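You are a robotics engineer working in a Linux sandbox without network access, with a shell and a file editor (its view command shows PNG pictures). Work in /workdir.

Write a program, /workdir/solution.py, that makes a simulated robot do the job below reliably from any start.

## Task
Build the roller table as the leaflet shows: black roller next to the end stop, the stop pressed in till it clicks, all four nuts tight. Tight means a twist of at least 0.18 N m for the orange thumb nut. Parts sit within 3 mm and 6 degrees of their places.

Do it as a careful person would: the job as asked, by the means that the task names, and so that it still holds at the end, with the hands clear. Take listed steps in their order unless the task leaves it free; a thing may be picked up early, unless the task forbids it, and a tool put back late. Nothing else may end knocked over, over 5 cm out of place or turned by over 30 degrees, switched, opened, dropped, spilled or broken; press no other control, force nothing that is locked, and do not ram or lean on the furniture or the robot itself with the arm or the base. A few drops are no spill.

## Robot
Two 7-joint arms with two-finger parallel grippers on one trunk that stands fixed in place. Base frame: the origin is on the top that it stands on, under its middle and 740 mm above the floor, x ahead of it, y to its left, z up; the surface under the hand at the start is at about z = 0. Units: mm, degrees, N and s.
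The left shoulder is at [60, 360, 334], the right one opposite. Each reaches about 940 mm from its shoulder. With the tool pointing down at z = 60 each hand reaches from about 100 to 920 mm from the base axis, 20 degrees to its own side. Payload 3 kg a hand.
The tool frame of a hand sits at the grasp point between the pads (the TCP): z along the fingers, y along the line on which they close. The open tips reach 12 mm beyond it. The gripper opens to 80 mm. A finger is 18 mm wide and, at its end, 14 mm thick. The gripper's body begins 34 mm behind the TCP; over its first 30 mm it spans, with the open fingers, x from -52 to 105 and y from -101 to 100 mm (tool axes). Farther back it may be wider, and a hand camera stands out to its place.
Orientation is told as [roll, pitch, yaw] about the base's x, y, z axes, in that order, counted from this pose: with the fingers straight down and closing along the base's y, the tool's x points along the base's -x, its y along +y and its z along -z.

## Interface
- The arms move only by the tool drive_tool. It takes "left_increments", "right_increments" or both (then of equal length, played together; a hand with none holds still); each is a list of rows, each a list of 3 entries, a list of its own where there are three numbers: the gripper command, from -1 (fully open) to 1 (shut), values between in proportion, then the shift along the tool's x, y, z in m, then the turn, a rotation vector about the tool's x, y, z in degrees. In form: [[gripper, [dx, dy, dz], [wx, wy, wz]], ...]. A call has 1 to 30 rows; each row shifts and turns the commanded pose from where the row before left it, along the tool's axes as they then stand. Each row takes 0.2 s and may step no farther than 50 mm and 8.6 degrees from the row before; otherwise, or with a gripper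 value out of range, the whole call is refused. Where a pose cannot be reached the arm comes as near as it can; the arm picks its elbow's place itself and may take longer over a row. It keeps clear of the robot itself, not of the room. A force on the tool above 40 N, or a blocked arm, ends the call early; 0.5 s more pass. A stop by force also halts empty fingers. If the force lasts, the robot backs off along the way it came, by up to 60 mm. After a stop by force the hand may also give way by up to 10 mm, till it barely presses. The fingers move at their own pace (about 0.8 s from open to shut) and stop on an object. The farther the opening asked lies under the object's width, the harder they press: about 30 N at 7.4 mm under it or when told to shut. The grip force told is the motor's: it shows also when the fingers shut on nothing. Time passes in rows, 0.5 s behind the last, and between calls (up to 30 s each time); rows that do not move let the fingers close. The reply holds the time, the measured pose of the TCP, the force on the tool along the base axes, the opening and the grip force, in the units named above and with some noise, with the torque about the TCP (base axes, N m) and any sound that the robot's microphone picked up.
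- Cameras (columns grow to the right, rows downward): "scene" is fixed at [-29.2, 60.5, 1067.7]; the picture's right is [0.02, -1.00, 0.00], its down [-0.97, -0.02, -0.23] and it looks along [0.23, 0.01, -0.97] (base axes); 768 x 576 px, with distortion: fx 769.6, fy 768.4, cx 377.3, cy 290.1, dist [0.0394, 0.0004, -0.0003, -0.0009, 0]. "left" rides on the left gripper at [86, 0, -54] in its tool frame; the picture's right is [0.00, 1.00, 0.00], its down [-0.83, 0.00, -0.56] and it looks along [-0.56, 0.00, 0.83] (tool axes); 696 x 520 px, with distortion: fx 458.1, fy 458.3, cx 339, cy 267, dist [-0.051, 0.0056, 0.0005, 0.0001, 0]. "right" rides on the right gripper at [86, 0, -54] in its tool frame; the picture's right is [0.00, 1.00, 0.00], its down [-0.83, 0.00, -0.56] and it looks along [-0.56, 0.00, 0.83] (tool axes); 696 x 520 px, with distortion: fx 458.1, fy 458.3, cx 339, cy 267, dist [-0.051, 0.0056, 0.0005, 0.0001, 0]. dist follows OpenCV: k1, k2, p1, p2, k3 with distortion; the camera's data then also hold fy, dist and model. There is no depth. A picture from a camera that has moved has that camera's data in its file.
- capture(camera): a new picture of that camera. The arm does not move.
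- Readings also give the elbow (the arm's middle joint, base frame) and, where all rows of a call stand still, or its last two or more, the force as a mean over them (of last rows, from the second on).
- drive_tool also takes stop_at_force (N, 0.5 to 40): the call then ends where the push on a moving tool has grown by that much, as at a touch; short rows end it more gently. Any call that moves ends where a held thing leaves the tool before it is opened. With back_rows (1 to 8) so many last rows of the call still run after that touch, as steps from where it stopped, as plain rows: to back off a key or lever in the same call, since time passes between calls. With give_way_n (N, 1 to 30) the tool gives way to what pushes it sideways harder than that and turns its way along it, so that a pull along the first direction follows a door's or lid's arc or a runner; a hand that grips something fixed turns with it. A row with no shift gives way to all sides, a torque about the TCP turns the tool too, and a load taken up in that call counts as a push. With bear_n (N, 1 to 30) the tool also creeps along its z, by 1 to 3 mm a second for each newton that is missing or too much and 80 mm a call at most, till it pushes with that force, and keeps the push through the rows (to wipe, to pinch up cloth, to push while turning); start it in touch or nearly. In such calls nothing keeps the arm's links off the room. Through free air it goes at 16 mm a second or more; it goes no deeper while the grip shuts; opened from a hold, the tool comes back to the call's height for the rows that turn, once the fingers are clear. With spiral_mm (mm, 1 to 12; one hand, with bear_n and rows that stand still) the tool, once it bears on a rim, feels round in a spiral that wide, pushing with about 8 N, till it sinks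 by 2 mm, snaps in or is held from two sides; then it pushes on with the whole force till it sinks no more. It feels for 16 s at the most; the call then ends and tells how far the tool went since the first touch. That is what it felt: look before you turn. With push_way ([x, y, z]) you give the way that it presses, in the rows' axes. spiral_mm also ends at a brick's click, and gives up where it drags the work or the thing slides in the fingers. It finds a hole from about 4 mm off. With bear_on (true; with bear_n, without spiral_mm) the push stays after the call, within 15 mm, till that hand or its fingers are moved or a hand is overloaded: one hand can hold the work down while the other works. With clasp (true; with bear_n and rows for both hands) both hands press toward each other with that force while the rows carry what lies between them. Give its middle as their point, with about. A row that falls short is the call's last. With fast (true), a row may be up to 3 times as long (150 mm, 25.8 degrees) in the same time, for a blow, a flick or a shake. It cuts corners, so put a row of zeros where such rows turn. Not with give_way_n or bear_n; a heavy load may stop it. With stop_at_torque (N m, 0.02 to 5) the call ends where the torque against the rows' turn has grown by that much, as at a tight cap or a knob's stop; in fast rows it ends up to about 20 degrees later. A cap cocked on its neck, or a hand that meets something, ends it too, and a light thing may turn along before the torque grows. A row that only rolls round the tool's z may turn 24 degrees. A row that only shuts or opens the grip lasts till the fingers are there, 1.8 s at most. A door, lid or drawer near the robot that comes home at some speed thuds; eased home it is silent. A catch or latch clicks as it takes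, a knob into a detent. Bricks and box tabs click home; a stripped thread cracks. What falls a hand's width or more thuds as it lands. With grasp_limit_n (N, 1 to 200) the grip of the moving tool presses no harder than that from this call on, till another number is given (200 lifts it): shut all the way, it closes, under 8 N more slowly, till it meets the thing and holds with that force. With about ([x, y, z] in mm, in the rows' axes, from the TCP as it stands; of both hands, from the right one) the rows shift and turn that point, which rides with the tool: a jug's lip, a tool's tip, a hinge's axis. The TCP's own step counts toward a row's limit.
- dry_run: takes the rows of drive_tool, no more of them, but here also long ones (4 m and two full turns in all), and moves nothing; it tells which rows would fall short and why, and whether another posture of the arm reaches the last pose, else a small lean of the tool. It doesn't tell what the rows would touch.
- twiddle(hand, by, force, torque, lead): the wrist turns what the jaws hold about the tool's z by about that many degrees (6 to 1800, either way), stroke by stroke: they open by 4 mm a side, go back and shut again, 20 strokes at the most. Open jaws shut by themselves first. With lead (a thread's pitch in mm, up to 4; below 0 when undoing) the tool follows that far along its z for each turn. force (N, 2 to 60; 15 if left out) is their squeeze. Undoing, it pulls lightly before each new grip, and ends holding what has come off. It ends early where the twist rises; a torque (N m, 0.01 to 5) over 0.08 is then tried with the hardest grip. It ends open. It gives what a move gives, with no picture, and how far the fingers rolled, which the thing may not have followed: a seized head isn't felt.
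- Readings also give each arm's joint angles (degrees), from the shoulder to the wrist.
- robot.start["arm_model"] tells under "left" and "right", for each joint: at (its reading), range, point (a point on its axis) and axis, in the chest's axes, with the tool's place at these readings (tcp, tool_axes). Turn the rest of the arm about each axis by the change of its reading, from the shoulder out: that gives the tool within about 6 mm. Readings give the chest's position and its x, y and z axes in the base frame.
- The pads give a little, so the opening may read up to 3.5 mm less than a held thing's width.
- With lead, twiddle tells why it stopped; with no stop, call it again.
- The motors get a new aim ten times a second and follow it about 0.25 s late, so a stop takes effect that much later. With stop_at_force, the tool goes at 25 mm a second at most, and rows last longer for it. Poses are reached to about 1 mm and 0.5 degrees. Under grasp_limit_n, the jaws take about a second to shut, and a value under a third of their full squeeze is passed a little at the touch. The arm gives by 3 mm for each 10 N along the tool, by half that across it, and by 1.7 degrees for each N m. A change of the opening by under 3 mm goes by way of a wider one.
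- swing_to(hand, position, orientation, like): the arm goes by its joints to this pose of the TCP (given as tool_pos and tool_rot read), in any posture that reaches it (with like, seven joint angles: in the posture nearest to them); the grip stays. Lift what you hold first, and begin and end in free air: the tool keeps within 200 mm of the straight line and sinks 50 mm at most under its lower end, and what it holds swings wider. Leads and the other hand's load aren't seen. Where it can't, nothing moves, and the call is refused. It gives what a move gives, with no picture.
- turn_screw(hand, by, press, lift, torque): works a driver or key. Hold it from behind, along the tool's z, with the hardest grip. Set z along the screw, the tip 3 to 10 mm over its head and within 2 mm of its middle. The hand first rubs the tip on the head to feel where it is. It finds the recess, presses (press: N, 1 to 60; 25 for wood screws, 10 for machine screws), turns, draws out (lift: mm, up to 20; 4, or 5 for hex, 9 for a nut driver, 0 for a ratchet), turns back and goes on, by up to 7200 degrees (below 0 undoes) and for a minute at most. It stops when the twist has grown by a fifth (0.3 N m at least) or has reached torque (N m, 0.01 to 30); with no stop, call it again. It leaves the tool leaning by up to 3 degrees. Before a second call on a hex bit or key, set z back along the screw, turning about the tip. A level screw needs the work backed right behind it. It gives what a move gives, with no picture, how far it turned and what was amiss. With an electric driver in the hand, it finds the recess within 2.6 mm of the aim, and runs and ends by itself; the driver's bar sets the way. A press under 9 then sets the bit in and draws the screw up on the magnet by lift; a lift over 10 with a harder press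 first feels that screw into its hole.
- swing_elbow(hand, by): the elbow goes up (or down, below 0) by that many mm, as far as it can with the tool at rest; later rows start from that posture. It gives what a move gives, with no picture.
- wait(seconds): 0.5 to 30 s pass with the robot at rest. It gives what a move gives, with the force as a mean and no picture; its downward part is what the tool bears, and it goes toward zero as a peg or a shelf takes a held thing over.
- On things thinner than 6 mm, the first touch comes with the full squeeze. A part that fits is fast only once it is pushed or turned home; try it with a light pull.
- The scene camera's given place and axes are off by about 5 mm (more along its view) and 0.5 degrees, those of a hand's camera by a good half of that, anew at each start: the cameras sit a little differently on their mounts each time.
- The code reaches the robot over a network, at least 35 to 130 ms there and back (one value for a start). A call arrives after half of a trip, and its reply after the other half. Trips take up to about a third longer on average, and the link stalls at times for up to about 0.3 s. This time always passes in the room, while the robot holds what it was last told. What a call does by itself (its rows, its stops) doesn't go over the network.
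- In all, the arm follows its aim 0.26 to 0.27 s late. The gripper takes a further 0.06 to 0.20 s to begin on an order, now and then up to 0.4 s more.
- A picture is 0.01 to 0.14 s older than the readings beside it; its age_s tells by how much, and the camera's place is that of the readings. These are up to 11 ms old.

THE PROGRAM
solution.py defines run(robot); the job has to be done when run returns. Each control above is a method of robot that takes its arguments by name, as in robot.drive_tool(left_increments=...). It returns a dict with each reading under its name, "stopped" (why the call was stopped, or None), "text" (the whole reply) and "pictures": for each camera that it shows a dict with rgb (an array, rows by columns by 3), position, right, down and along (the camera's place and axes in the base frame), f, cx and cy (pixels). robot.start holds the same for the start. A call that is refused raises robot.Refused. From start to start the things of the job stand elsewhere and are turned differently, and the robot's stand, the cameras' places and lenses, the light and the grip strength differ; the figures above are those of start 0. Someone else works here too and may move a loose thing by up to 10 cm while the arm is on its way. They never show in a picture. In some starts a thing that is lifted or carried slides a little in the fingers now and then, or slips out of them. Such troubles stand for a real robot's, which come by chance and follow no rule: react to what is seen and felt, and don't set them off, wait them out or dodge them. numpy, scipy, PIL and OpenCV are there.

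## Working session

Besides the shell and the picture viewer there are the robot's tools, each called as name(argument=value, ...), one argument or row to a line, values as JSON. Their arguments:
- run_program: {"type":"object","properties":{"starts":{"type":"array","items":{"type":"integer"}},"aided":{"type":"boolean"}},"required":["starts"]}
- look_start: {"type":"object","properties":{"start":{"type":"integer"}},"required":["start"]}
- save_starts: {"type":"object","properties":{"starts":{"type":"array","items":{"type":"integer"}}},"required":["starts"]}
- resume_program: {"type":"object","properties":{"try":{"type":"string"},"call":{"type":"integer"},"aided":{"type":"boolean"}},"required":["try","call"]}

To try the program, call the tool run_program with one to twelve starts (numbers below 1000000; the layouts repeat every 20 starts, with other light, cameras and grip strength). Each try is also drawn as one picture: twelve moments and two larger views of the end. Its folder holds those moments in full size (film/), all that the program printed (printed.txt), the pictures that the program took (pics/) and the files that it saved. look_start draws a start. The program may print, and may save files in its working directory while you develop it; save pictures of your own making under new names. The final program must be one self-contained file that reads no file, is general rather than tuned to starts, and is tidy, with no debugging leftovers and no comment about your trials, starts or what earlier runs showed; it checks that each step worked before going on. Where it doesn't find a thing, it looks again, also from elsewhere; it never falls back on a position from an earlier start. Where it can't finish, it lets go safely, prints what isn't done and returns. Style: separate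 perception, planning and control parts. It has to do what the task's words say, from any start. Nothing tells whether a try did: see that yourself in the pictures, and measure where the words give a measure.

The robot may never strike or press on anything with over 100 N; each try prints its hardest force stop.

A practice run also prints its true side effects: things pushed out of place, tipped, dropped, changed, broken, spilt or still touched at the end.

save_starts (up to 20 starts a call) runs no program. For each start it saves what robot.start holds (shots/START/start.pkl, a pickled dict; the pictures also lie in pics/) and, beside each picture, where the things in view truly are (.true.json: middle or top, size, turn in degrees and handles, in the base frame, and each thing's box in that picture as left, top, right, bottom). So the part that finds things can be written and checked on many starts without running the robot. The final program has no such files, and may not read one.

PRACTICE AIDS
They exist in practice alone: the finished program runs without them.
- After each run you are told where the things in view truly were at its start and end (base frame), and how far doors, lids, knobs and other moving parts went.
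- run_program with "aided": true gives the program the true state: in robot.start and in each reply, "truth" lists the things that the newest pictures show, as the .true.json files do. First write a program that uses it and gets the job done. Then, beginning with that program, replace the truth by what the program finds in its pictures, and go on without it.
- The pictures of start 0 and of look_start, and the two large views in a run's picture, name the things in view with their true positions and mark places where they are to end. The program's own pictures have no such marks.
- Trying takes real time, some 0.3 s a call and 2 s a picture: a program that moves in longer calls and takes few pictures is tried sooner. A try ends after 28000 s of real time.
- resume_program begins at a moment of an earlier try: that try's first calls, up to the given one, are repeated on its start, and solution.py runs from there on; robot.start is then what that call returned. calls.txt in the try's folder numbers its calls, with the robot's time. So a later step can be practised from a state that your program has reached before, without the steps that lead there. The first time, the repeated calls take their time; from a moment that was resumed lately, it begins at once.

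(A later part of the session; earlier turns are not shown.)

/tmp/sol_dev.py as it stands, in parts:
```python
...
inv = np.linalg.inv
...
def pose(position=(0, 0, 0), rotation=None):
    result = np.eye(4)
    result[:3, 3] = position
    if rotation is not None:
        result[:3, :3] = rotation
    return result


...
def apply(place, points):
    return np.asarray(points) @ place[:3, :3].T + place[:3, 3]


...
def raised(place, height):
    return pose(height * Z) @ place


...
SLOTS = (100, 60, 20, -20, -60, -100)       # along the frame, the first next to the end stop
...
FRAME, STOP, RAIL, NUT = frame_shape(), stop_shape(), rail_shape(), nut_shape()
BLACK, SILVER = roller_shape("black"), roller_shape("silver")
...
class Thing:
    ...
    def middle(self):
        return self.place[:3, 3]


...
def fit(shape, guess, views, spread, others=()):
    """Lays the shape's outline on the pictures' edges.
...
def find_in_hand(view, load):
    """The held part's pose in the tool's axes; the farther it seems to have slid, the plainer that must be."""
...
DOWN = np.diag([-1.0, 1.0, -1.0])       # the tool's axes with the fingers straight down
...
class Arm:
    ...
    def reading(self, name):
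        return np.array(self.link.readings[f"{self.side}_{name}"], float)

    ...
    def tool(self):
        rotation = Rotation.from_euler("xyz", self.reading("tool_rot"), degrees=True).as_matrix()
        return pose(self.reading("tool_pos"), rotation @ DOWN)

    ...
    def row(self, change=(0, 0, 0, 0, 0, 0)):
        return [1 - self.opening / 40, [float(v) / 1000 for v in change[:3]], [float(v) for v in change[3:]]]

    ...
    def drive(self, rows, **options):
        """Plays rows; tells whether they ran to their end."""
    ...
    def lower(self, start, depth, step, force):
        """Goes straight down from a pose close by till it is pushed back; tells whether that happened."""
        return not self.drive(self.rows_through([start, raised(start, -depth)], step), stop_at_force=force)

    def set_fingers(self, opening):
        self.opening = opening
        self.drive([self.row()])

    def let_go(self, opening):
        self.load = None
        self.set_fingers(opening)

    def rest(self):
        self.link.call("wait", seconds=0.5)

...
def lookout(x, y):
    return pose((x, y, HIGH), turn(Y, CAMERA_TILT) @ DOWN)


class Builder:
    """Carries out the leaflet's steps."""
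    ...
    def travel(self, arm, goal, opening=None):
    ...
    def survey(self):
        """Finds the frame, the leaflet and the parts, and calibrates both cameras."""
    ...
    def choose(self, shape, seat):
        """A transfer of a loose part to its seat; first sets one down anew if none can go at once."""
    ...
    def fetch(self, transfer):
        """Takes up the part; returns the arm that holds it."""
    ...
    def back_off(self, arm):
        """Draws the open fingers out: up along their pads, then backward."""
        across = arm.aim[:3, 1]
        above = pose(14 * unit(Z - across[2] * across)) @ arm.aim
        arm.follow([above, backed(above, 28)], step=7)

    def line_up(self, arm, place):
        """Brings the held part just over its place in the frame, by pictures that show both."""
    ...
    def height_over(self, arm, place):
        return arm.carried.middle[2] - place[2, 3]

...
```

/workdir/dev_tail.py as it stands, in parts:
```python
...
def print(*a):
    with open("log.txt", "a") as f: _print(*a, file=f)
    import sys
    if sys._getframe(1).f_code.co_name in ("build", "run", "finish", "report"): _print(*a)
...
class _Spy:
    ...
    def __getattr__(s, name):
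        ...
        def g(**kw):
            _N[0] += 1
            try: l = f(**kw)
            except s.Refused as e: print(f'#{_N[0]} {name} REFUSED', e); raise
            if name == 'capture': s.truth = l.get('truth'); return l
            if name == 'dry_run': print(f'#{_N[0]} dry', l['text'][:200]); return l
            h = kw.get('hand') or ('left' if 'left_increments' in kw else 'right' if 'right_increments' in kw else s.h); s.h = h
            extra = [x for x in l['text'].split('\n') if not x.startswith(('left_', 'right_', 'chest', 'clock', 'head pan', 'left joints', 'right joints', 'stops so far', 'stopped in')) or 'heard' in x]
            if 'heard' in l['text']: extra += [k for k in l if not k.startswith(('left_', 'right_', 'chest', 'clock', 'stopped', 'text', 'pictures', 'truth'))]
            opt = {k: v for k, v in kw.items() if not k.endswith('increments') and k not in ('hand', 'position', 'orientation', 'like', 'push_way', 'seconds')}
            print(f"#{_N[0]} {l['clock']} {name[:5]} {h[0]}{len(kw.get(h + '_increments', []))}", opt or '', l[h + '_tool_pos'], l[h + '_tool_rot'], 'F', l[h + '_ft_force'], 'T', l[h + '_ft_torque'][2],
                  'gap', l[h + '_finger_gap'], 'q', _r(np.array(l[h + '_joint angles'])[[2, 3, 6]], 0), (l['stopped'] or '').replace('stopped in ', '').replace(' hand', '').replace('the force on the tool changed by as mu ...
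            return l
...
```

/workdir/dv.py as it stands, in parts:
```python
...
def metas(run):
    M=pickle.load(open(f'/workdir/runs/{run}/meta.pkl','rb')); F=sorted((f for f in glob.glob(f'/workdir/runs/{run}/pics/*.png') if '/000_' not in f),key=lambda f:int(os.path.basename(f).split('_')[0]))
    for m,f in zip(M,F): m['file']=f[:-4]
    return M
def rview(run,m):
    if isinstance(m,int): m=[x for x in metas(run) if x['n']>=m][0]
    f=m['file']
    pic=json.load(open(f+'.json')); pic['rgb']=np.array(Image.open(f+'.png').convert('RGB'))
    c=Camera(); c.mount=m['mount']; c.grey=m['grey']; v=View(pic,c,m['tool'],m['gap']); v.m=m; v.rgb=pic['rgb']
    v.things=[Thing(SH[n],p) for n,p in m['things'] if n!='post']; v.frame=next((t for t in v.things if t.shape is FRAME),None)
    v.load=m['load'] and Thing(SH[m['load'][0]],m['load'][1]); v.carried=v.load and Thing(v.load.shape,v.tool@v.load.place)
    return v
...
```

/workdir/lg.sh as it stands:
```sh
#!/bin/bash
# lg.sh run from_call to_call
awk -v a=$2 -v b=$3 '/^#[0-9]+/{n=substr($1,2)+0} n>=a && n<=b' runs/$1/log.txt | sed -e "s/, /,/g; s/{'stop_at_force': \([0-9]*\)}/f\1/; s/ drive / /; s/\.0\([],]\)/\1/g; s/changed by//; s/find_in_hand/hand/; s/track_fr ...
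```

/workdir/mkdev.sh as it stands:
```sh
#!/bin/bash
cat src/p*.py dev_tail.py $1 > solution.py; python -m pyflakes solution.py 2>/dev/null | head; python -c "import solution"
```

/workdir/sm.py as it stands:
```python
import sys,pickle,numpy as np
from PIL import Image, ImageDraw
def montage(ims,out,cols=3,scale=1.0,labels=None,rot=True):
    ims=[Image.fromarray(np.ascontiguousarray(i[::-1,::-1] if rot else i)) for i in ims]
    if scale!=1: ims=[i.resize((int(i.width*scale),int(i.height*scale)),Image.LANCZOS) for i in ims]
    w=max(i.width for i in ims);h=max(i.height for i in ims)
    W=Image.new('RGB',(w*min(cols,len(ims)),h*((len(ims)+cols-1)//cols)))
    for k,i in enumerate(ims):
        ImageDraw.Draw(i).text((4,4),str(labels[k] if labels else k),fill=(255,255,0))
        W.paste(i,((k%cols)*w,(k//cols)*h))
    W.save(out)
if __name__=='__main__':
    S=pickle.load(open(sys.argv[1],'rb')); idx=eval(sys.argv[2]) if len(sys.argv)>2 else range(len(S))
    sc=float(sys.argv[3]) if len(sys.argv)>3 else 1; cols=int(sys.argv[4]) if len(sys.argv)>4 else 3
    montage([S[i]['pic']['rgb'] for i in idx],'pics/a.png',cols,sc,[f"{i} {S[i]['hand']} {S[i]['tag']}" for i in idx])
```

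run_program(
  starts=[0,1,2,3,4,5],
)

```text
start 0: the program ran to its end; ended at 183 s after 84 calls; force stops 0; side effects: none; picture: runs/015_start0/film.png
truly, at the start (base frame, mm): roller table frame middle [297.0, 126.0, 36.0], turned -90.0 degrees; silver roller middle [271.0, 537.0, 21.0], turned -90.0 degrees; silver roller middle [270.0, 473.0, 21.0], turned -90.0 degrees; silver roller middle [270.0, 409.0, 21.0], turned -90.0 degrees; silver roller middle [270.0, 345.0, 21.0], turned -90.0 degrees; silver roller middle [232.0, -79.0, 21.0], turned -90.0 degrees; black brake roller middle [232.0, -139.0, 21.0], turned -90.0 degrees; purple guide rail middle [336.0, 441.0, 14.0], turned -90.0 degrees; purple guide rail middle [330.0, -180.0, 14.0], turned -90.0 degrees; orange thumb nut middle [206.0, -234.0, 16.0], turned -90.0 degrees; orange thumb nut middle [206.0, -289.0, 16.0], turned -90.0 degrees; orange thumb nut middle [262.0, -234.0, 16.0], turned -90.0 degrees; orange thumb nut middle [262.0, -289.0, 16.0], turned -90.0 degrees; pink end stop middle [234.0, -185.0, 33.0], turned -90.0 degrees; leaflet middle [513.0, 252.0, 133.0], turned -93.0 degrees; right parts board of the roller table middle [264.0, -179.0, 8.0], turned -90.0 degrees
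truly, at the end (base frame, mm): roller table frame middle [297.0, 126.0, 36.0], turned -90.0 degrees; silver roller middle [271.0, 537.0, 21.0], turned -90.0 degrees; silver roller middle [270.0, 473.0, 21.0], turned -90.0 degrees; silver roller middle [270.0, 409.0, 21.0], turned -90.0 degrees; silver roller middle [270.0, 345.0, 21.0], turned -90.0 degrees; silver roller middle [232.0, -79.0, 21.0], turned -90.0 degrees; black brake roller middle [296.0, 39.0, 41.0], turned -90.0 degrees; purple guide rail middle [336.0, 441.0, 14.0], turned -90.0 degrees; purple guide rail middle [330.0, -180.0, 14.0], turned -90.0 degrees; orange thumb nut middle [206.0, -234.0, 16.0], turned -90.0 degrees; orange thumb nut middle [206.0, -289.0, 16.0], turned -90.0 degrees; orange thumb nut middle [262.0, -235.0, 16.0], turned -90.0 degrees; orange thumb nut middle [262.0, -290.0, 16.0], turned -90.0 degrees; pink end stop middle [296.0, -2.0, 55.0], turned -91.0 degrees; left parts board of the roller table middle [270.0, 441.0, 8.0], turned -90.0 degrees; green cloth middle [458.0, -706.0, 15.0]
end stop: the end stop is no longer in its socket
end stop: the end stop is no longer in its socket
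end stop: the end stop is no longer in its socket
end stop: the end stop is no longer in its socket
end stop: the end stop is no longer in its socket
end stop: the end stop is no longer in its socket
Giving up: the end stop is no longer in its socket
Not done: end stop, silver roller, silver roller, silver roller, silver roller, silver roller, rail, rail, nut, nut, nut, nut

start 1: the program ran to its end; ended at 2272 s after 1536 calls; force stops 0; side effects: none; picture: runs/015_start1/film.png
truly, at the start (base frame, mm): roller table frame middle [283.0, 136.0, 36.0], turned -91.0 degrees; silver roller middle [289.0, 537.0, 21.0], turned -89.0 degrees; silver roller middle [290.0, 473.0, 21.0], turned -89.0 degrees; silver roller middle [291.0, 409.0, 21.0], turned -89.0 degrees; silver roller middle [293.0, 345.0, 21.0], turned -89.0 degrees; silver roller middle [230.0, -76.0, 21.0], turned -90.0 degrees; black brake roller middle [230.0, -136.0, 21.0], turned -90.0 degrees; purple guide rail middle [357.0, 442.0, 14.0], turned -89.0 degrees; purple guide rail middle [329.0, -176.0, 14.0], turned -90.0 degrees; orange thumb nut middle [205.0, -231.0, 16.0], turned -90.0 degrees; orange thumb nut middle [205.0, -286.0, 16.0], turned -90.0 degrees; orange thumb nut middle [261.0, -231.0, 16.0], turned -90.0 degrees; orange thumb nut middle [261.0, -286.0, 16.0], turned -90.0 degrees; pink end stop middle [233.0, -182.0, 33.0], turned -90.0 degrees; leaflet middle [544.0, 137.0, 133.0], turned -90.0 degrees; right parts board of the roller table middle [263.0, -176.0, 8.0], turned -90.0 degrees
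truly, at the end (base frame, mm): roller table frame middle [282.0, 133.0, 36.0], turned -92.0 degrees; silver roller middle [287.0, 247.0, 41.0], turned -92.0 degrees; silver roller middle [285.0, 207.0, 41.0], turned -92.0 degrees; silver roller middle [284.0, 168.0, 41.0], turned -92.0 degrees; silver roller middle [283.0, 127.0, 41.0], turned -92.0 degrees; silver roller middle [280.0, 88.0, 41.0], turned -92.0 degrees; black brake roller middle [279.0, 48.0, 41.0], turned -92.0 degrees; purple guide rail middle [327.0, 147.0, 56.0], turned -92.0 degrees; purple guide rail middle [239.0, 148.0, 56.0], turned -92.0 degrees; orange thumb nut middle [329.0, 226.0, 69.0], turned -143.0 degrees; orange thumb nut middle [242.0, 229.0, 69.0], turned -141.0 degrees; orange thumb nut middle [324.0, 66.0, 69.0], turned -130.0 degrees; orange thumb nut middle [236.0, 69.0, 69.0], turned -142.0 degrees; pink end stop middle [278.0, 5.0, 55.0], turned -92.0 degrees; left parts board of the roller table middle [291.0, 441.0, 8.0], turned -89.0 degrees; green cloth middle [458.0, -706.0, 15.0]
silver roller: the silver roller does not go in
silver roller: the silver roller does not go in
rail: the rail slipped out of the fingers
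rail: the rail does not show in its place
The roller table is built.

start 2: the program ran to its end; ended at 509 s after 243 calls; force stops 0; side effects: none; picture: runs/015_start2/film.png
truly, at the start (base frame, mm): roller table frame middle [251.0, 135.0, 36.0], turned -83.0 degrees; silver roller middle [257.0, 548.0, 21.0], turned -90.0 degrees; silver roller middle [256.0, 484.0, 21.0], turned -90.0 degrees; silver roller middle [256.0, 420.0, 21.0], turned -90.0 degrees; silver roller middle [256.0, 356.0, 21.0], turned -90.0 degrees; silver roller middle [230.0, -76.0, 21.0], turned -90.0 degrees; black brake roller middle [230.0, -136.0, 21.0], turned -90.0 degrees; purple guide rail middle [322.0, 451.0, 14.0], turned -90.0 degrees; purple guide rail middle [329.0, -176.0, 14.0], turned -90.0 degrees; orange thumb nut middle [205.0, -231.0, 16.0], turned -90.0 degrees; orange thumb nut middle [205.0, -286.0, 16.0], turned -90.0 degrees; orange thumb nut middle [261.0, -231.0, 16.0], turned -90.0 degrees; orange thumb nut middle [261.0, -286.0, 16.0], turned -90.0 degrees; pink end stop middle [233.0, -182.0, 33.0], turned -90.0 degrees; leaflet middle [535.0, 199.0, 133.0], turned -79.0 degrees; left parts board of the roller table middle [256.0, 452.0, 8.0], turned -90.0 degrees
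truly, at the end (base frame, mm): roller table frame middle [251.0, 133.0, 36.0], turned -84.0 degrees; silver roller middle [239.0, 246.0, 41.0], turned -83.0 degrees; silver roller middle [244.0, 207.0, 41.0], turned -84.0 degrees; silver roller middle [247.0, 167.0, 41.0], turned -83.0 degrees; silver roller middle [253.0, 127.0, 41.0], turned -84.0 degrees; silver roller middle [256.0, 87.0, 41.0], turned -84.0 degrees; black brake roller middle [262.0, 48.0, 41.0], turned -83.0 degrees; purple guide rail middle [294.0, 151.0, 56.0], turned 97.0 degrees; purple guide rail middle [317.0, -179.0, 17.0], turned -90.0 degrees; orange thumb nut middle [205.0, -231.0, 16.0], turned -90.0 degrees; orange thumb nut middle [205.0, -286.0, 16.0], turned -90.0 degrees; orange thumb nut middle [261.0, -231.0, 16.0], turned -90.0 degrees; orange thumb nut middle [261.0, -286.0, 16.0], turned -90.0 degrees; pink end stop middle [266.0, 6.0, 55.0], turned -84.0 degrees; left parts board of the roller table middle [256.0, 449.0, 8.0], turned -90.0 degrees; green cloth middle [458.0, -706.0, 15.0]
end stop: the end stop does not click
silver roller: the silver roller slipped out of the fingers
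rail: the rail slipped out of the fingers
rail: the rail is no longer where it was
rail: the rail is no longer where it was
rail: the rail is no longer where it was
rail: the rail is no longer where it was
rail: the rail is no longer where it was
Giving up: the rail is no longer where it was
Not done: rail, nut, nut, nut, nut

start 3: the program ran to its end; ended at 142 s after 69 calls; force stops 0; side effects: none; picture: runs/015_start3/film.png
truly, at the start (base frame, mm): roller table frame middle [256.0, 143.0, 36.0], turned -85.0 degrees; silver roller middle [251.0, 552.0, 21.0], turned -88.0 degrees; silver roller middle [254.0, 488.0, 21.0], turned -88.0 degrees; silver roller middle [257.0, 424.0, 21.0], turned -88.0 degrees; silver roller middle [260.0, 360.0, 21.0], turned -88.0 degrees; silver roller middle [230.0, -76.0, 21.0], turned -90.0 degrees; black brake roller middle [230.0, -136.0, 21.0], turned -90.0 degrees; purple guide rail middle [321.0, 459.0, 14.0], turned -88.0 degrees; purple guide rail middle [329.0, -176.0, 14.0], turned -90.0 degrees; orange thumb nut middle [205.0, -231.0, 16.0], turned -90.0 degrees; orange thumb nut middle [205.0, -286.0, 16.0], turned -90.0 degrees; orange thumb nut middle [261.0, -231.0, 16.0], turned -90.0 degrees; orange thumb nut middle [261.0, -286.0, 16.0], turned -90.0 degrees; pink end stop middle [233.0, -182.0, 33.0], turned -90.0 degrees; leaflet middle [497.0, 226.0, 133.0], turned -96.0 degrees; right parts board of the roller table middle [263.0, -176.0, 8.0], turned -90.0 degrees
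truly, at the end (base frame, mm): roller table frame middle [256.0, 143.0, 36.0], turned -85.0 degrees; silver roller middle [251.0, 552.0, 21.0], turned -88.0 degrees; silver roller middle [254.0, 488.0, 21.0], turned -88.0 degrees; silver roller middle [257.0, 424.0, 21.0], turned -88.0 degrees; silver roller middle [260.0, 360.0, 21.0], turned -88.0 degrees; silver roller middle [230.0, -76.0, 21.0], turned -90.0 degrees; black brake roller middle [230.0, -136.0, 21.0], turned -90.0 degrees; purple guide rail middle [321.0, 459.0, 14.0], turned -88.0 degrees; purple guide rail middle [329.0, -176.0, 14.0], turned -90.0 degrees; orange thumb nut middle [205.0, -231.0, 16.0], turned -90.0 degrees; orange thumb nut middle [205.0, -286.0, 16.0], turned -90.0 degrees; orange thumb nut middle [261.0, -231.0, 16.0], turned -90.0 degrees; orange thumb nut middle [261.0, -286.0, 16.0], turned -90.0 degrees; pink end stop middle [266.0, 16.0, 56.0], turned -85.0 degrees; left parts board of the roller table middle [255.0, 456.0, 8.0], turned -88.0 degrees; green cloth middle [458.0, -706.0, 15.0]
end stop: the end stop is no longer in its socket
end stop: the end stop is no longer in its socket
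end stop: the end stop is no longer in its socket
end stop: the end stop is no longer in its socket
end stop: the end stop is no longer in its socket
end stop: the end stop is no longer in its socket
Giving up: the end stop is no longer in its socket
Not done: end stop, black roller, silver roller, silver roller, silver roller, silver roller, silver roller, rail, rail, nut, nut, nut, nut

start 4: the program ran to its end; ended at 1196 s after 656 calls; force stops 0; side effects: none; picture: runs/015_start4/film.png
truly, at the start (base frame, mm): roller table frame middle [265.0, 123.0, 36.0], turned -93.0 degrees; silver roller middle [288.0, 544.0, 21.0], turned -100.0 degrees; silver roller middle [278.0, 481.0, 21.0], turned -100.0 degrees; silver roller middle [267.0, 418.0, 21.0], turned -100.0 degrees; silver roller middle [256.0, 355.0, 21.0], turned -100.0 degrees; silver roller middle [246.0, -76.0, 21.0], turned -92.0 degrees; black brake roller middle [244.0, -136.0, 21.0], turned -92.0 degrees; purple guide rail middle [337.0, 438.0, 14.0], turned -100.0 degrees; purple guide rail middle [341.0, -180.0, 14.0], turned -92.0 degrees; orange thumb nut middle [216.0, -230.0, 16.0], turned -92.0 degrees; orange thumb nut middle [214.0, -285.0, 16.0], turned -92.0 degrees; orange thumb nut middle [272.0, -232.0, 16.0], turned -92.0 degrees; orange thumb nut middle [270.0, -287.0, 16.0], turned -92.0 degrees; pink end stop middle [245.0, -182.0, 33.0], turned -92.0 degrees; leaflet middle [505.0, 78.0, 133.0], turned -92.0 degrees; left parts board of the roller table middle [272.0, 450.0, 8.0], turned -100.0 degrees
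truly, at the end (base frame, mm): roller table frame middle [264.0, 123.0, 36.0], turned -93.0 degrees; silver roller middle [271.0, 237.0, 41.0], turned -93.0 degrees; silver roller middle [269.0, 197.0, 41.0], turned -93.0 degrees; silver roller middle [267.0, 157.0, 41.0], turned -93.0 degrees; silver roller middle [265.0, 117.0, 41.0], turned -93.0 degrees; silver roller middle [262.0, 77.0, 41.0], turned -93.0 degrees; black brake roller middle [259.0, 37.0, 41.0], turned -93.0 degrees; purple guide rail middle [309.0, 135.0, 56.0], turned -93.0 degrees; purple guide rail middle [222.0, 140.0, 56.0], turned -93.0 degrees; orange thumb nut middle [313.0, 214.0, 69.0], turned -141.0 degrees; orange thumb nut middle [217.0, 60.0, 69.0], turned -168.0 degrees; orange thumb nut middle [304.0, 55.0, 69.0], turned -143.0 degrees; orange thumb nut middle [225.0, 219.0, 69.0], turned -143.0 degrees; pink end stop middle [257.0, -5.0, 55.0], turned -93.0 degrees; left parts board of the roller table middle [272.0, 449.0, 8.0], turned -100.0 degrees; green cloth middle [458.0, -706.0, 15.0]
rail: the rail is no longer where it was
The roller table is built.

start 5: the program ran to its end; ended at 843 s after 468 calls; force stops 0; side effects: none; picture: runs/015_start5/film.png
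truly, at the start (base frame, mm): roller table frame middle [265.0, 136.0, 36.0], turned -86.0 degrees; silver roller middle [282.0, 410.0, 21.0], turned -93.0 degrees; silver roller middle [279.0, 346.0, 21.0], turned -93.0 degrees; silver roller middle [238.0, -76.0, 21.0], turned -88.0 degrees; black brake roller middle [240.0, -136.0, 21.0], turned -88.0 degrees; purple guide rail middle [350.0, 439.0, 14.0], turned -93.0 degrees; purple guide rail middle [341.0, -172.0, 14.0], turned -88.0 degrees; orange thumb nut middle [219.0, -232.0, 16.0], turned -88.0 degrees; orange thumb nut middle [222.0, -287.0, 16.0], turned -88.0 degrees; orange thumb nut middle [275.0, -229.0, 16.0], turned -88.0 degrees; orange thumb nut middle [277.0, -284.0, 16.0], turned -88.0 degrees; pink end stop middle [245.0, -182.0, 33.0], turned -88.0 degrees; leaflet middle [522.0, 118.0, 133.0], turned -94.0 degrees; right parts board of the roller table middle [275.0, -174.0, 8.0], turned -88.0 degrees
truly, at the end (base frame, mm): roller table frame middle [265.0, 134.0, 36.0], turned -86.0 degrees; silver roller middle [257.0, 248.0, 41.0], turned -86.0 degrees; silver roller middle [260.0, 209.0, 41.0], turned -86.0 degrees; silver roller middle [263.0, 168.0, 41.0], turned 94.0 degrees; silver roller middle [266.0, 128.0, 41.0], turned -86.0 degrees; silver roller middle [268.0, 88.0, 41.0], turned -86.0 degrees; black brake roller middle [271.0, 48.0, 41.0], turned -86.0 degrees; purple guide rail middle [314.0, 445.0, 14.0], turned -92.0 degrees; purple guide rail middle [341.0, -173.0, 14.0], turned -88.0 degrees; orange thumb nut middle [220.0, -234.0, 16.0], turned -88.0 degrees; orange thumb nut middle [222.0, -289.0, 16.0], turned -88.0 degrees; orange thumb nut middle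 [276.0, -232.0, 16.0], turned -87.0 degrees; orange thumb nut middle [278.0, -286.0, 16.0], turned -87.0 degrees; pink end stop middle [273.0, 7.0, 55.0], turned -86.0 degrees; left parts board of the roller table middle [283.0, 438.0, 8.0], turned -93.0 degrees; green cloth middle [458.0, -706.0, 15.0]
black roller: the black roller does not go in
silver roller: the silver roller does not go in
silver roller: the silver roller does not go in
silver roller: the silver roller does not go in
silver roller: the silver roller slipped out of the fingers
rail: the left hand has no clear way
rail: the left hand has no clear way
rail: the left hand has no clear way
rail: the rail is no longer where it was
rail: the left hand has no clear way
rail: the left hand has no clear way
Giving up: the left hand has no clear way
Not done: rail, rail, nut, nut, nut, nut
```

```bash
cd /workdir && python sm2.py 015_start{0,1,2,3,4,5} | cut -c1-230 | grep -v "^[0-9]* recover$" | uniq -f1 ; grep -h "heard" runs/015_start*/log.txt | cut -c1-60,150-330
```

```text
##### 015_start0

28 end stop R t30 x1 l0 hand(0.3,-0.2,-0.1,0|0.86) h0.1
42 black R t-10 x-1 l12 hand(0.3,-0.1,-0.4,-0|0.75) h1.8 !61 end stop is no longer in its socket
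61 recover !65 end stop is no longer in its socket
65 recover !69 end stop is no longer in its socket
69 recover !73 end stop is no longer in its socket
73 recover !77 end stop is no longer in its socket
77 recover !81 end stop is no longer in its socket !81 end stop is no longer in its socket !84 end stop, silver roller, silver roller, silver roller, silver roller, silver roller, rail, rail, nut, nut, nut, nut
##### 015_start1

28 end stop R t25 x1 l0 hand(-0.0,0.0,0.0,0|0.71) h-0.0
42 black R t-10 x-1 l12 hand(-0.4,-0.0,-0.2,0|0.66) h-0.1
56 silver R t15 x1 l8 hand(-0.3,0.0,0.5,1|0.83) h7.3 h0.6
76 silver L t15 x23 l0 hand(-0.4,0.0,0.7,1|0.75) h-0.2
92 silver L t20 x2 l0 hand(-0.3,0.1,0.4,1|0.85) h8.5 h12.5 h19.6 h9.5 h19.3 h12.5 !134 silver roller does not go in
142 silver L t20 x2 l0 hand(-0.4,0.1,0.3,1|0.85) h12.4 h12.4 h18.9 h8.7 h19.2 h19.7 !184 silver roller does not go in
192 silver L t20 x2 l0 hand(-0.2,0.1,0.2,1|0.85) fr(-0.1,-1.1,0.1|0.74,168) h17.2 h0.1
212 silver L t20 x2 l16 hand(-0.1,0.1,-1.5,-0|0.81) h12.1 h12.2 h18.5 h-0.4
244 silver L t25 x2 l16 hand(-0.1,0.1,-0.1,1|0.76) h-0.3
258 rail L t-10 x-5 l0 hand(-0.4,0.1,0.0,0|0.62) h1.8
272 rail R t10 x-3 l0 !280 rail slipped out of fingers
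282 rail R t10 x-3 l0 hand(-0.2,-0.1,0.3,-0|0.65) h2.8 fr(-0.3,-0.6,0.3|0.62,42) !296 rail does not show in its place
300 nut R t25 x2 l0 R t0 x0 l0 hand(-0.7,-0.1,1.2,1|0.57) h6.2
327 tighten  fr(0.2,-0.1,0.1|0.96,51) straddle right 300
566 nut R t35 x2 l0 R t0 x0 l0 hand(0.4,-0.0,-0.3,2|0.66) h5.7 fr(0.5,0.4,-0.1|0.98,56)
596 tighten  straddle right 306
717 nut R t30 x2 l0 R t0 x0 l0 hand(0.2,-0.1,0.1,2|0.65) fr(-0.3,0.1,-0.1|0.98,53) h6.4 fr(0.8,-0.5,0.1|0.75,52)
745 tighten  straddle right 300
1079 nut R t35 x2 l0 R t0 x0 l0 hand(-0.3,-0.2,0.1,2|0.63) fr(0.0,0.4,-0.0|0.69,36) h6.1 fr(0.4,-0.5,-0.2|1.0,12) fr(0.4,-0.5,-0.2|1.0,12)
1107 tighten  straddle right 306 !1536 The roller table is built.
##### 015_start2

28 end stop R t25 x1 l0 hand(0.1,-0.1,0.2,0|0.92) h-0.8 !47 end stop does not click
54 black R t-10 x-1 l12 hand(0.3,-0.1,-0.4,-0|0.75) h1.4
68 silver R t15 x11 l8 hand(-0.3,-0.0,-0.1,1|0.8) h1.0
82 silver L t25 x19 l0 hand(0.0,-0.2,0.3,-0|0.84) h18.5 h1.6
104 silver L t25 x19 l0 !110 silver roller slipped out of fingers
114 silver L t25 x19 l0 hand(-0.2,0.2,0.9,-1|0.77) h9.0 h0.6
134 silver L t30 x2 l8 hand(-0.1,-0.1,-0.0,0|0.67) h6.8 h5.7
154 silver L t30 x19 l16 hand(-0.0,0.1,-1.3,-4|0.83) h6.9 h7.8 h5.0
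180 rail L t20 x-2 l0 hand(-0.2,0.0,0.1,0|0.61) h2.7
195 rail R t10 x-3 l0 !203 rail slipped out of fingers
205 rail R t10 x-3 l0 !208 rail is no longer where it was
212 rail R t10 x-3 l0 !215 rail is no longer where it was
221 rail R t10 x-3 l0 !224 rail is no longer where it was
228 rail R t10 x-3 l0 !231 rail is no longer where it was
237 rail R t10 x-3 l0 !240 rail is no longer where it was !240 rail is no longer where it was !243 rail, nut, nut, nut, nut
##### 015_start3

30 end stop R t30 x1 l0 hand(0.3,0.0,-2.1,-0|0.8) h-1.0 !46 end stop is no longer in its socket
46 recover !50 end stop is no longer in its socket
50 recover !54 end stop is no longer in its socket
54 recover !58 end stop is no longer in its socket
58 recover !62 end stop is no longer in its socket
62 recover !66 end stop is no longer in its socket !66 end stop is no longer in its socket !69 end stop, black roller, silver roller, silver roller, silver roller, silver roller, silver roller, rail, rail, nut, nut, nut, nut
##### 015_start4

32 end stop R t25 x1 l0 hand(0.4,-0.5,0.2,0|0.88) h1.2
46 black R t-10 x-1 l12 hand(0.1,-0.3,-0.2,0|0.7) h-0.5
60 silver L t30 x19 l8 hand(-0.3,-0.3,0.7,-1|0.84) h0.3
77 silver L t25 x19 l0 hand(-0.4,-0.1,0.6,-1|0.82) h0.6
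92 silver L t25 x19 l0 hand(0.1,-0.2,0.7,-1|0.85) h14.2 h0.8
112 silver L t20 x2 l16 hand(-0.3,-0.2,-0.2,1|0.8) h-0.2
126 silver L t25 x2 l16 hand(-0.4,-0.2,-0.3,1|0.79) h-0.1
140 rail L t15 x-3 l0 hand(-0.2,-0.2,0.3,-0|0.66) h0.2
154 rail R t10 x-3 l0 !158 rail is no longer where it was
162 rail R t10 x-3 l0 hand(0.4,-0.4,0.6,-0|0.72) h0.7 fr(-0.3,-0.0,0.1|1.0,12) fr(-0.3,-0.0,0.1|1.0,12)
178 nut R t25 x2 l0 L t0 x0 l0 hand(0.2,-0.2,-0.0,0|0.62) h7.8 h5.7
207 tighten  straddle left 300
296 nut R t35 x2 l0 R t0 x0 l0 hand(1.3,-0.4,-0.9,1|0.66) h5.1 fr(0.6,0.5,-0.0|0.85,26) fr(0.6,0.5,-0.0|0.85,26)
326 tighten  straddle right 306
425 nut R t35 x2 l0 L t0 x0 l0 hand(-0.2,-0.2,0.1,1|0.66) h6.0
456 tighten  straddle left 300
550 nut R t30 x2 l0 R t0 x0 l0 hand(1.2,-0.4,-0.9,1|0.65) fr(-1.1,0.1,-0.3|0.78,27) fr(-0.2,0.3,-0.6|0.75,32) h7.9 fr(-0.7,-0.5,0.2|0.94,33) h7.2
587 tighten  straddle right 300 !656 The roller table is built.
##### 015_start5

28 end stop R t25 x1 l0 hand(0.7,0.0,0.2,-1|0.85) h0.1
42 black R t-10 x-1 l12 hand(0.4,0.1,0.0,0|0.68) h9.2 h9.7 h19.6 h12.0 h20.0 h19.6 !86 black roller does not go in
94 black R t-10 x-1 l12 hand(-0.0,0.1,-0.2,0|0.69) h-0.3
108 silver L t0 x17 l12 hand(-0.9,-0.1,0.4,-1|0.78) h8.6 h8.8 h12.5 h3.8
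143 silver L t20 x24 l0 hand(-0.0,-0.1,-1.0,-4|0.75) h20.6 h5.6
163 silver L t20 x2 l0 hand(-0.1,0.0,0.2,1|0.83) h8.5 h14.3 h18.9 h6.6 h19.3 h20.0 !205 silver roller does not go in
213 silver L t20 x2 l0 hand(-0.4,0.1,0.1,1|0.83) h19.7 h18.9 h18.9 h12.1 h19.4 h12.9 !255 silver roller does not go in
263 silver L t20 x2 l0 hand(-0.1,0.0,0.1,1|0.84) h19.6 h5.3
283 silver L t20 x2 l16 hand(-0.3,0.0,0.0,1|0.84) h8.9 h11.5 h9.8 h7.7 h19.0 h18.8 !325 silver roller does not go in
333 silver L t20 x2 l16 hand(-0.2,0.0,-0.3,1|0.78) h18.7 h8.0 h14.1 h4.3
365 silver L t30 x19 l16 !373 silver roller slipped out of fingers
377 silver L t30 x19 l16 hand(-0.0,0.2,0.3,-0|0.77) h5.2
391 rail L t15 x-3 l0 !398 left hand has no clear way
398 recover hand(0.2,0.1,0.5,-0|0.83)
406 rail L t15 x-3 l0 !413 left hand has no clear way
413 recover hand(-0.1,0.1,0.3,-0|0.79)
421 rail L t15 x-3 l0 !428 left hand has no clear way
428 recover hand(-0.2,0.1,0.5,-0|0.8)
436 rail L t15 x-3 l0 !439 rail is no longer where it was
443 rail L t25 x-2 l0 !450 left hand has no clear way
454 rail L t25 x-2 l0 !461 left hand has no clear way !461 left hand has no clear way hand(0.1,0.0,0.5,-0|0.74) !468 rail, rail, nut, nut, nut, nut
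#39 88.9 drive r20 {'stop_at_force': 29} [296.4, -2.5, 74.5]t): touch ['heard: snap', "right joints allow a turn about the tool's z of", 'heard']
#56 123.7 drive r1  [297.8, 41.1, 51.8] [12.3, -9.7, 177.7] s allow a turn about the tool's z of", 'heard']
#39 91.4 drive r20 {'stop_at_force': 29} [279.7, 7.9, 74.8] ): touch ['heard: snap', "right joints allow a turn about the tool's z of", 'head pan, tilt', 'heard']
#53 116.3 drive r19 {'stop_at_force': 32} [268.2, 6.9, 95.0]t): touch ['heard: snap', "right joints allow a turn about the tool's z of", 'heard']
#44 94.3 drive r1  [259.7, -4.6, 74.6] [-0.1, 24.8, -2.6] F low a turn about the tool's z of", 'heard']
#39 88.0 drive r20 {'stop_at_force': 29} [273.8, 8.0, 76.1] ouch ['heard: snap', "right joints allow a turn about the tool's z of", 'heard']
```

```bash
cd /workdir && cat > /tmp/touch.py <<'E'
from dv import *
import re
rows=[]
for run in sys.argv[1:]:
    L=open(f'runs/{run}/log.txt').read().split('\n'); M=metas(run)
    for k,m in enumerate(M[:-1]):
        if m['load'] and m['load'][0].endswith('roller') and m['tool'][2,3]>60:
            nxt=[l for l in L if re.match(r'#(\d+) .*stop_at_force.*touch',l) and 0<int(l[1:].split()[0])-m['n']<5]
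            if not nxt: continue
            v=rview(run,m); p=find_in_hand(v,v.load); bl=[t for t in v.things if t.middle[2]>35]
            fr=fit(FRAME,v.frame.place,[v],(2,2,0,0,0,1),[Thing(BLACK,v.tool@p),*bl]).place
            pos,rot=[eval(x) for x in re.findall(r'\[[^\]]*\]',nxt[0])[:2]]; T=pose(pos,Rotation.from_euler('xyz',rot,degrees=True).as_matrix()@DOWN)
            r=inv(fr)@T@p; sl=min(SLOTS,key=lambda s:abs(s-r[0,3])); e=sorted([apply(r,(s*40,0,0)) for s in (-1,1)],key=lambda a:a[1])
            if abs(r[1,3])>10: continue
            cam=np.sign((inv(fr)@v.place)[1,3])
            rows.append((round(r[2,3]-41.3,1),run[-1],m['n'],m['side'][0],sl,'ax %.1f'%r[1,3],'tocam %.1f'%(cam*r[1,3]),'x %.1f %.1f'%tuple(a[0]-sl for a in e)))
for r in sorted(rows): print(*r)
E
python /tmp/touch.py 015_start{1,5} | column -c 200
```

```text
bash: column: command not found
Exception ignored on flushing sys.stdout:
BrokenPipeError: [Errno 32] Broken pipe
```

```bash
cd /workdir && python /tmp/touch.py 015_start{1,5} | sed 's/ax \([-0-9.]*\) //' | paste - - - | cut -c1-180
```

```text
-0.4 1 238 l -60 tocam 0.2 x 0.2 0.3	-0.3 1 252 l -100 tocam -1.0 x 0.3 0.1	-0.3 5 102 r 100 tocam 0.1 x 0.5 0.4
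-0.2 1 86 l 20 tocam -0.7 x -0.5 -0.4	-0.1 1 50 r 100 tocam -0.3 x 0.2 0.5	0.1 1 206 l -20 tocam 0.1 x -0.1 -0.1
0.6 1 70 r 60 tocam 0.0 x -0.3 -0.5	3.8 5 137 l 60 tocam 0.7 x 0.5 0.5	4.3 5 359 l -60 tocam 0.3 x 0.3 0.5
5.2 5 385 l -100 tocam 0.9 x -0.1 0.2	5.3 5 277 l -20 tocam 0.6 x -0.0 -0.2	5.6 5 157 l 20 tocam -0.8 x 0.4 0.1
6.6 5 189 l -20 tocam 0.7 x -0.3 -0.2	7.3 1 64 r 60 tocam -0.1 x -0.4 -0.5	7.7 5 309 l -60 tocam -0.5 x -0.3 -0.6
8.0 5 347 l -60 tocam -0.7 x -0.5 -0.5	8.5 1 100 l -20 tocam -0.4 x -0.3 -0.2	8.5 5 171 l -20 tocam -0.5 x -0.3 -0.5
8.6 5 119 l 60 tocam 1.1 x -1.1 -1.0	8.7 1 168 l -20 tocam 1.3 x 0.4 0.3	8.8 5 125 l 60 tocam 0.5 x 0.6 0.7
8.9 5 291 l -60 tocam 0.1 x 0.9 0.7	9.2 5 52 r 100 tocam -1.1 x -0.4 -0.7	9.5 1 118 l -20 tocam 1.4 x 0.7 1.0
9.7 5 58 r 100 tocam 0.4 x -1.5 -1.2	9.8 5 303 l -60 tocam -0.9 x 0.2 0.0	11.5 5 297 l -60 tocam -0.5 x 0.8 0.8
12.0 5 70 r 100 tocam 1.1 x -0.0 -0.3	12.1 1 220 l -60 tocam -0.7 x 0.6 0.9	12.1 5 239 l -20 tocam 1.2 x -0.2 -0.3
12.2 1 226 l -60 tocam -0.3 x -0.4 -0.3	12.4 1 150 l -20 tocam -0.2 x -0.4 -0.5	12.4 1 156 l -20 tocam -0.4 x 0.1 0.3
12.5 1 106 l -20 tocam -0.5 x 0.1 -0.2	12.5 1 130 l -20 tocam 1.7 x 0.2 0.5	12.5 5 131 l 60 tocam -0.9 x -0.3 -0.5
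12.9 5 251 l -20 tocam 1.6 x -0.1 -0.3	14.1 5 353 l -60 tocam -0.6 x -0.3 -0.7	14.3 5 177 l -20 tocam -0.7 x 0.2 0.1
17.2 1 200 l -20 tocam -0.7 x -0.2 -0.5	18.5 1 232 l -60 tocam -1.6 x 0.3 0.2	18.7 5 341 l -60 tocam -1.1 x 0.0 0.1
18.8 5 321 l -60 tocam 1.8 x -0.3 -0.3	18.9 1 162 l -20 tocam -1.4 x 0.4 0.4	18.9 5 183 l -20 tocam -1.8 x 0.1 0.1
18.9 5 227 l -20 tocam -1.1 x 0.7 0.4	18.9 5 233 l -20 tocam -1.1 x 0.1 -0.1	19.0 5 315 l -60 tocam -2.6 x 1.2 0.9
19.2 1 174 l -20 tocam -1.3 x -0.2 -0.2	19.3 1 124 l -20 tocam -1.9 x -0.4 -0.1	19.3 5 195 l -20 tocam -2.5 x -0.5 -0.3
19.4 5 245 l -20 tocam -2.1 x -0.2 -0.5	19.6 1 112 l -20 tocam -1.4 x -0.0 -0.4	19.6 5 64 r 100 tocam -1.1 x 0.3 -0.0
19.6 5 82 r 100 tocam 1.1 x -0.5 -0.4	19.6 5 271 l -20 tocam -1.0 x -0.8 -0.9	19.7 1 180 l -20 tocam 2.2 x -0.2 -0.3
19.7 5 221 l -20 tocam -1.1 x -0.9 -1.1	20.0 5 76 r 100 tocam -1.2 x 1.0 1.1	20.0 5 201 l -20 tocam 1.9 x -0.3 -0.3
20.6 5 151 l 20 tocam -1.6 x -0.2 -0.5		
```

```bash
cd /workdir && sed -i "s/'stops so far', 'stopped in')) or 'heard' in x\]/'stops so far', 'stopped in')) and 'joints allow' not in x]/; /if 'heard' in l\['text'\]: extra/d" dev_tail.py; ./lg.sh 015_start0 53 61 170; echo; ./lg.sh 015_start2 38 53 170 | grep -v "fit\|scene"; echo;  ./lg.sh 015_start4 42 46 170;  grep -B1 "gap 2[678]" runs/015_start[1245]/log.txt | grep -A1 height | grep -c gap; grep -h "hardest\|heard" runs/015_start2/printed.txt
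```

```text
#53 116.4 r3  [297.9,41.1,76.2] [12.3,-9.7,177.3] F [1,0.4,-0.2] T 0.03 gap 23.9 q [16,132,-116]  
#54 117.4 r2  [297.8,40.6,73.8] [12.3,-9.7,177.8] F [0.3,-0.1,-0.4] T 0.0 gap 23.9 q [16,132,-117]  
#55 122.4 r28 {'stop_at_force': 2.5} [297.8,41.1,51.8] [12.3,-9.7,177.7] F [0.5,1,-0.8] T -0.02 gap 23.9 q [14,132,-116] row 22: touch 
   height 1.84
#56 123.7 r1  [297.8,41.1,51.8] [12.3,-9.7,177.7] F [-0.2,-0.4,0.2] T -0.02 gap 27.0 q [14,132,-116]  ['heard: pop',"right joints allow a turn about the tool's z of",'hea
#57 126.0 r8  [303.1,49.2,93] [12.3,-9.7,177.7] F [-0.4,0.7,0] T 0.0 gap 27.0 q [15,131,-117]  
#58 look
   fit frame [0.08,-0.1,-0,-0,0,-0.07] 0.89 208
   fit check_seat black [0.71,-0.39,-0,0,0,0] 0.9 77
== press_in end stop
#59 132.8 r30  [300.1,11.1,120.9] [18.5,16.3,61.7] F [-1.2,-0.7,-0.9] T 0.01 gap 0.1 q [7,135,-20]  
#60 136.0 r13  [297.3,-3.3,124.1] [0.2,30,-0.4] F [0,0.5,0] T -0.01 gap 0.1 q [3,137,29]  
#61 look
   fit frame [-0.06,-0.2,0,0,-0,0.03] 0.89 205
   fit check_seat end stop [0.04,0.02,0,-0,0,0] 1.0 38
end stop: the end stop is no longer in its socket
== recover

#38 86.5 r2  [267.6,7.3,92] [0.1,24.6,6.5] F [-0.5,0.3,-0.7] T 0.04 gap 11.7 q [24,140,33]  
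#39 90.3 r20 f29 [267.2,7.9,74] [-0.1,25.1,6.4] F [-0.9,0.2,0.3] T 0.0 gap 11.7 q [23,140,34] row 16: touch 
   height -0.79
#40 91.4 r1  [267.1,7.8,73.9] [-0.1,25.1,6.4] F [0.2,0.2,1.6] T -0.01 gap 21.6 q [23,140,34]  
#41 93.6 r8  [278.6,9.7,113.7] [-0.1,25.1,6.4] F [0,-1.1,0] T 0.01 gap 21.6 q [24,139,34]  
#42 look
== press_in end stop
#43 95.5 r4  [267.1,7,123.8] [-0.1,25.1,6.4] F [1,0.4,-0.2] T -0.02 gap 0.0 q [24,140,34]  
#44 look
#45 97.1 r4  [265.5,7.3,103] [-0.1,25.1,6.4] F [-0.3,0,-0.4] T -0.01 gap 0.0 q [24,140,34]  
#46 100.8 r19 f32 [267.1,8,94.9] [-0.1,25,6.9] F [-0.1,-0.5,2] T -0.03 gap 0.0 q [24,140,33] row 15: touch 
#47 102.4 r5  [267.3,7.8,124.8] [-0.1,25,6.9] F [0.3,0.5,0.3] T 0.01 gap 0.0 q [25,140,33]  
end stop: the end stop does not click
== recover
#48 105.7 r10  [348.5,-22.3,341.7] [0.2,34,-0.1] F [-0.7,0.1,-0.6] T -0.03 gap 79.7 q [18,120,34]  
#49 look
== press_in end stop
#50 111.1 r10  [266.7,8.5,122.2] [0.2,25.3,6.7] F [-0.4,0.1,-0.6] T 0.04 gap 0.0 q [25,140,33]  
#51 look
#52 112.7 r4  [267.8,8,104] [-0.1,24.7,6.6] F [0.2,0.6,0.6] T 0.0 gap 0.0 q [24,140,34]  
#53 116.3 r19 f32 [268.2,6.9,95] [-0.1,24.7,6.6] F [-0.7,-0.1,2.2] T -0.04 gap 0.0 q [24,140,34] row 15: touch ['heard: snap',"right joints allow a turn about the tool's 

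#42 89.2 r2  [260.7,-4.6,91.1] [-0.2,24.8,-2.7] F [0.1,-0.3,-0.1] T -0.02 gap 11.1 q [24,145,36]  
#43 92.8 r20 f29 [260.3,-4,75.7] [-0.1,24.8,-2.6] F [-0.8,0,2.7] T 0.03 gap 11.1 q [24,144,36] row 15: touch 
   height 1.2
#44 94.3 r1  [259.7,-4.6,74.6] [-0.1,24.8,-2.6] F [-1,0,0.1] T -0.02 gap 21.4 q [24,144,36]  ['heard: snap',"right joints allow a turn about the tool's z of",'heard']
#45 96.3 r7  [271.5,-4.3,114.4] [-0.1,24.8,-2.6] F [1.1,0.1,-0.3] T -0.02 gap 21.4 q [24,144,36]  
#46 look
   fit frame [-0.13,-0.05,0,0,-0,-0.05] 0.94 218
   fit check_seat end stop [-0.2,-0.05,0,0,0,0] 0.95 60
== build_in black
29
```

```bash
cd /workdir && cat > /tmp/a.py <<'E'
import re,glob,collections,numpy as np
D=collections.defaultdict(list)
for f in glob.glob('runs/01[45]*/log.txt'):
    prev=None
    for l in open(f):
        m=re.match(r'#(\d+) ([\d.]+) drive ([lr])(\d+) .*gap ([\d.]+)',l)
        if not m: 
            if l.startswith('#'): prev=None
            continue
        n,t,h,r,g=int(m[1]),float(m[2]),m[3],int(m[4]),float(m[5])
        if prev and r==1 and prev[2]==h and g>prev[1]+1: D[(round(prev[1]/3)*3,round(g/3)*3)].append(t-prev[0])
        prev=(t,g,h)
for k,v in sorted(D.items()): print(k,len(v),np.round(np.percentile(v,[0,25,50,75,100]),1))
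E
python /tmp/a.py; python sm2.py 015_start{1,2,4,5} >/dev/null; grep -h -A3 "gap 2[678]\.[0-9] .*" runs/015_start[1245]/log.txt | grep -A1 "look" | grep "track_frame" | awk '{print $4,$5,$6,$9}' | head -40 | paste - - - - -
```

```text
(0, 3) 1 [1.6 1.6 1.6 1.6 1.6]
(12, 21) 6 [0.9 1.  1.  1.1 1.5]
(12, 24) 1 [0.9 0.9 0.9 0.9 0.9]
(12, 27) 5 [1.  1.  1.  1.1 1.1]
(18, 21) 1 [1.3 1.3 1.3 1.3 1.3]
(18, 24) 1 [1.2 1.2 1.2 1.2 1.2]
(18, 27) 9 [1.  1.1 1.1 1.2 1.5]
(18, 30) 1 [1.2 1.2 1.2 1.2 1.2]
(18, 39) 26 [1.  1.  1.1 1.2 1.5]
(18, 42) 5 [0.9 1.  1.1 1.2 1.2]
(21, 24) 2 [1.  1.1 1.1 1.2 1.3]
(24, 27) 60 [1.2 1.3 1.3 1.3 1.4]
(24, 33) 8 [1.2 1.3 1.5 1.6 2. ]
(24, 42) 18 [0.9 1.  1.  1.2 1.3]
(39, 45) 1 [1. 1. 1. 1. 1.]
[0.53, 0.47, -0.0, -0.1]	[0.24, 0.19, -0.0, 0.07]	[0.58, -0.24, 0.0, -0.12]	[0.11, 0.3, 0.0, -0.05]	[0.17, -0.5, -0.0, -0.07]
[0.44, 0.18, 0.0, -0.06]	[0.19, -0.14, -0.0, -0.08]	[-0.31, -0.64, 0.0, 0.27]	[0.12, 0.16, -0.0, -0.07]	[0.0, -0.06, 0.0, 0.02]
[0.42, -0.06, 0.0, -0.1]	[1.0, -0.05, -0.0, -0.04]	[-0.1, 0.02, -0.0, -0.08]	[0.15, -0.27, -0.0, -0.04]	[-0.36, -0.44, -0.0, -0.12]
[-0.31, 0.23, -0.0, 0.01]	[-0.12, -0.26, -0.0, 0.0]	[0.25, 0.05, -0.0, 0.04]	[0.67, -0.17, -0.0, -0.02]	[0.21, 0.36, -0.0, 0.0]
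[0.58, 0.08, -0.0, -0.03]	[-0.09, -0.18, 0.0, 0.05]	[-0.26, -0.04, -0.0, 0.05]	[0.06, -0.04, 0.0, 0.02]	[-0.04, 0.05, -0.0, -0.05]
[0.79, -0.06, 0.0, -0.17]	[0.5, 0.01, 0.0, 0.04]	[-0.25, -0.4, 0.0, -0.03]	[-0.13, -0.1, 0.0, -0.06]	
```

```bash
cd /workdir && cat > x1.py <<'E'

def run(robot):
    b = Builder(robot); b.survey(); seat = b.scene.seats[0]
    report = lambda *a: _print(*a)
    arm = b.arms['right']
    # finger detours in free air
    b.travel(arm, lookout(350, -170), 40)
    for a, c in ((40, 41.5), (40, 42.8), (40, 43.3), (40, 44), (40, 38)):
        arm.set_fingers(a); g0 = arm.gap; t0 = b.link.readings['clock']
        arm.opening = c; arm.drive([arm.row((0.3, 0, 0, 0, 0, 0))]); g1 = arm.gap; t1 = b.link.readings['clock']; arm.rest()
        report('air', g0, c, g1, round(t1 - t0, 1), arm.gap)
    tr = b.choose(STOP, seat.place); arm = b.fetch(tr)
    goal = b.line_up(arm, tr.seat); arm.lower(goal, 26, 1.2, 5)
    report('touch', round(b.height_over(arm, tr.seat), 1), b.link.sounds)
    for f in (6, 10, 14, 18, 22, 26, 30):
        arm.drive([arm.row()] * 8, bear_n=f, push_way=(-arm.tool[2, :3]).tolist(), bear_on=True)
        report('bear', f, round(b.height_over(arm, tr.seat), 1), arm.reading('ft_force'), arm.reading('ft_torque'), b.link.sounds)
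        if b.link.sounds: break
    arm.let_go(22); b.back_off(arm); report(b.link.sounds)
    seat.part = Thing(STOP, b.scene.frame.place @ seat.place)
    seat = b.scene.seats[1]; tr = b.choose(BLACK, seat.place); arm = b.fetch(tr)
    b.travel(arm, raised(b.origin, 20) @ inv(arm.load.place)); arm.lower(arm.aim, 26, 1.2, 2.5)
    for o in (27.3, 28, 28.6, 29.5):
        g0 = arm.gap; t0 = b.link.readings['clock']; arm.opening = o; arm.drive([arm.row((0, 0, -0.2, 0, 0, 0))]); g1 = arm.gap; t1 = b.link.readings['clock']; arm.rest(); g2 = arm.gap
        arm.set_fingers(0); t2 = b.link.readings['clock']; arm.set_fingers(o); t3 = b.link.readings['clock']; arm.set_fingers(0)
        report('roller', g0, o, g1, round(t1 - t0, 1), g2, 'still row', round(t3 - t2, 1))
    arm.let_go(40); b.back_off(arm)
E
./mkdev.sh x1.py
```

```text
(no output)
```

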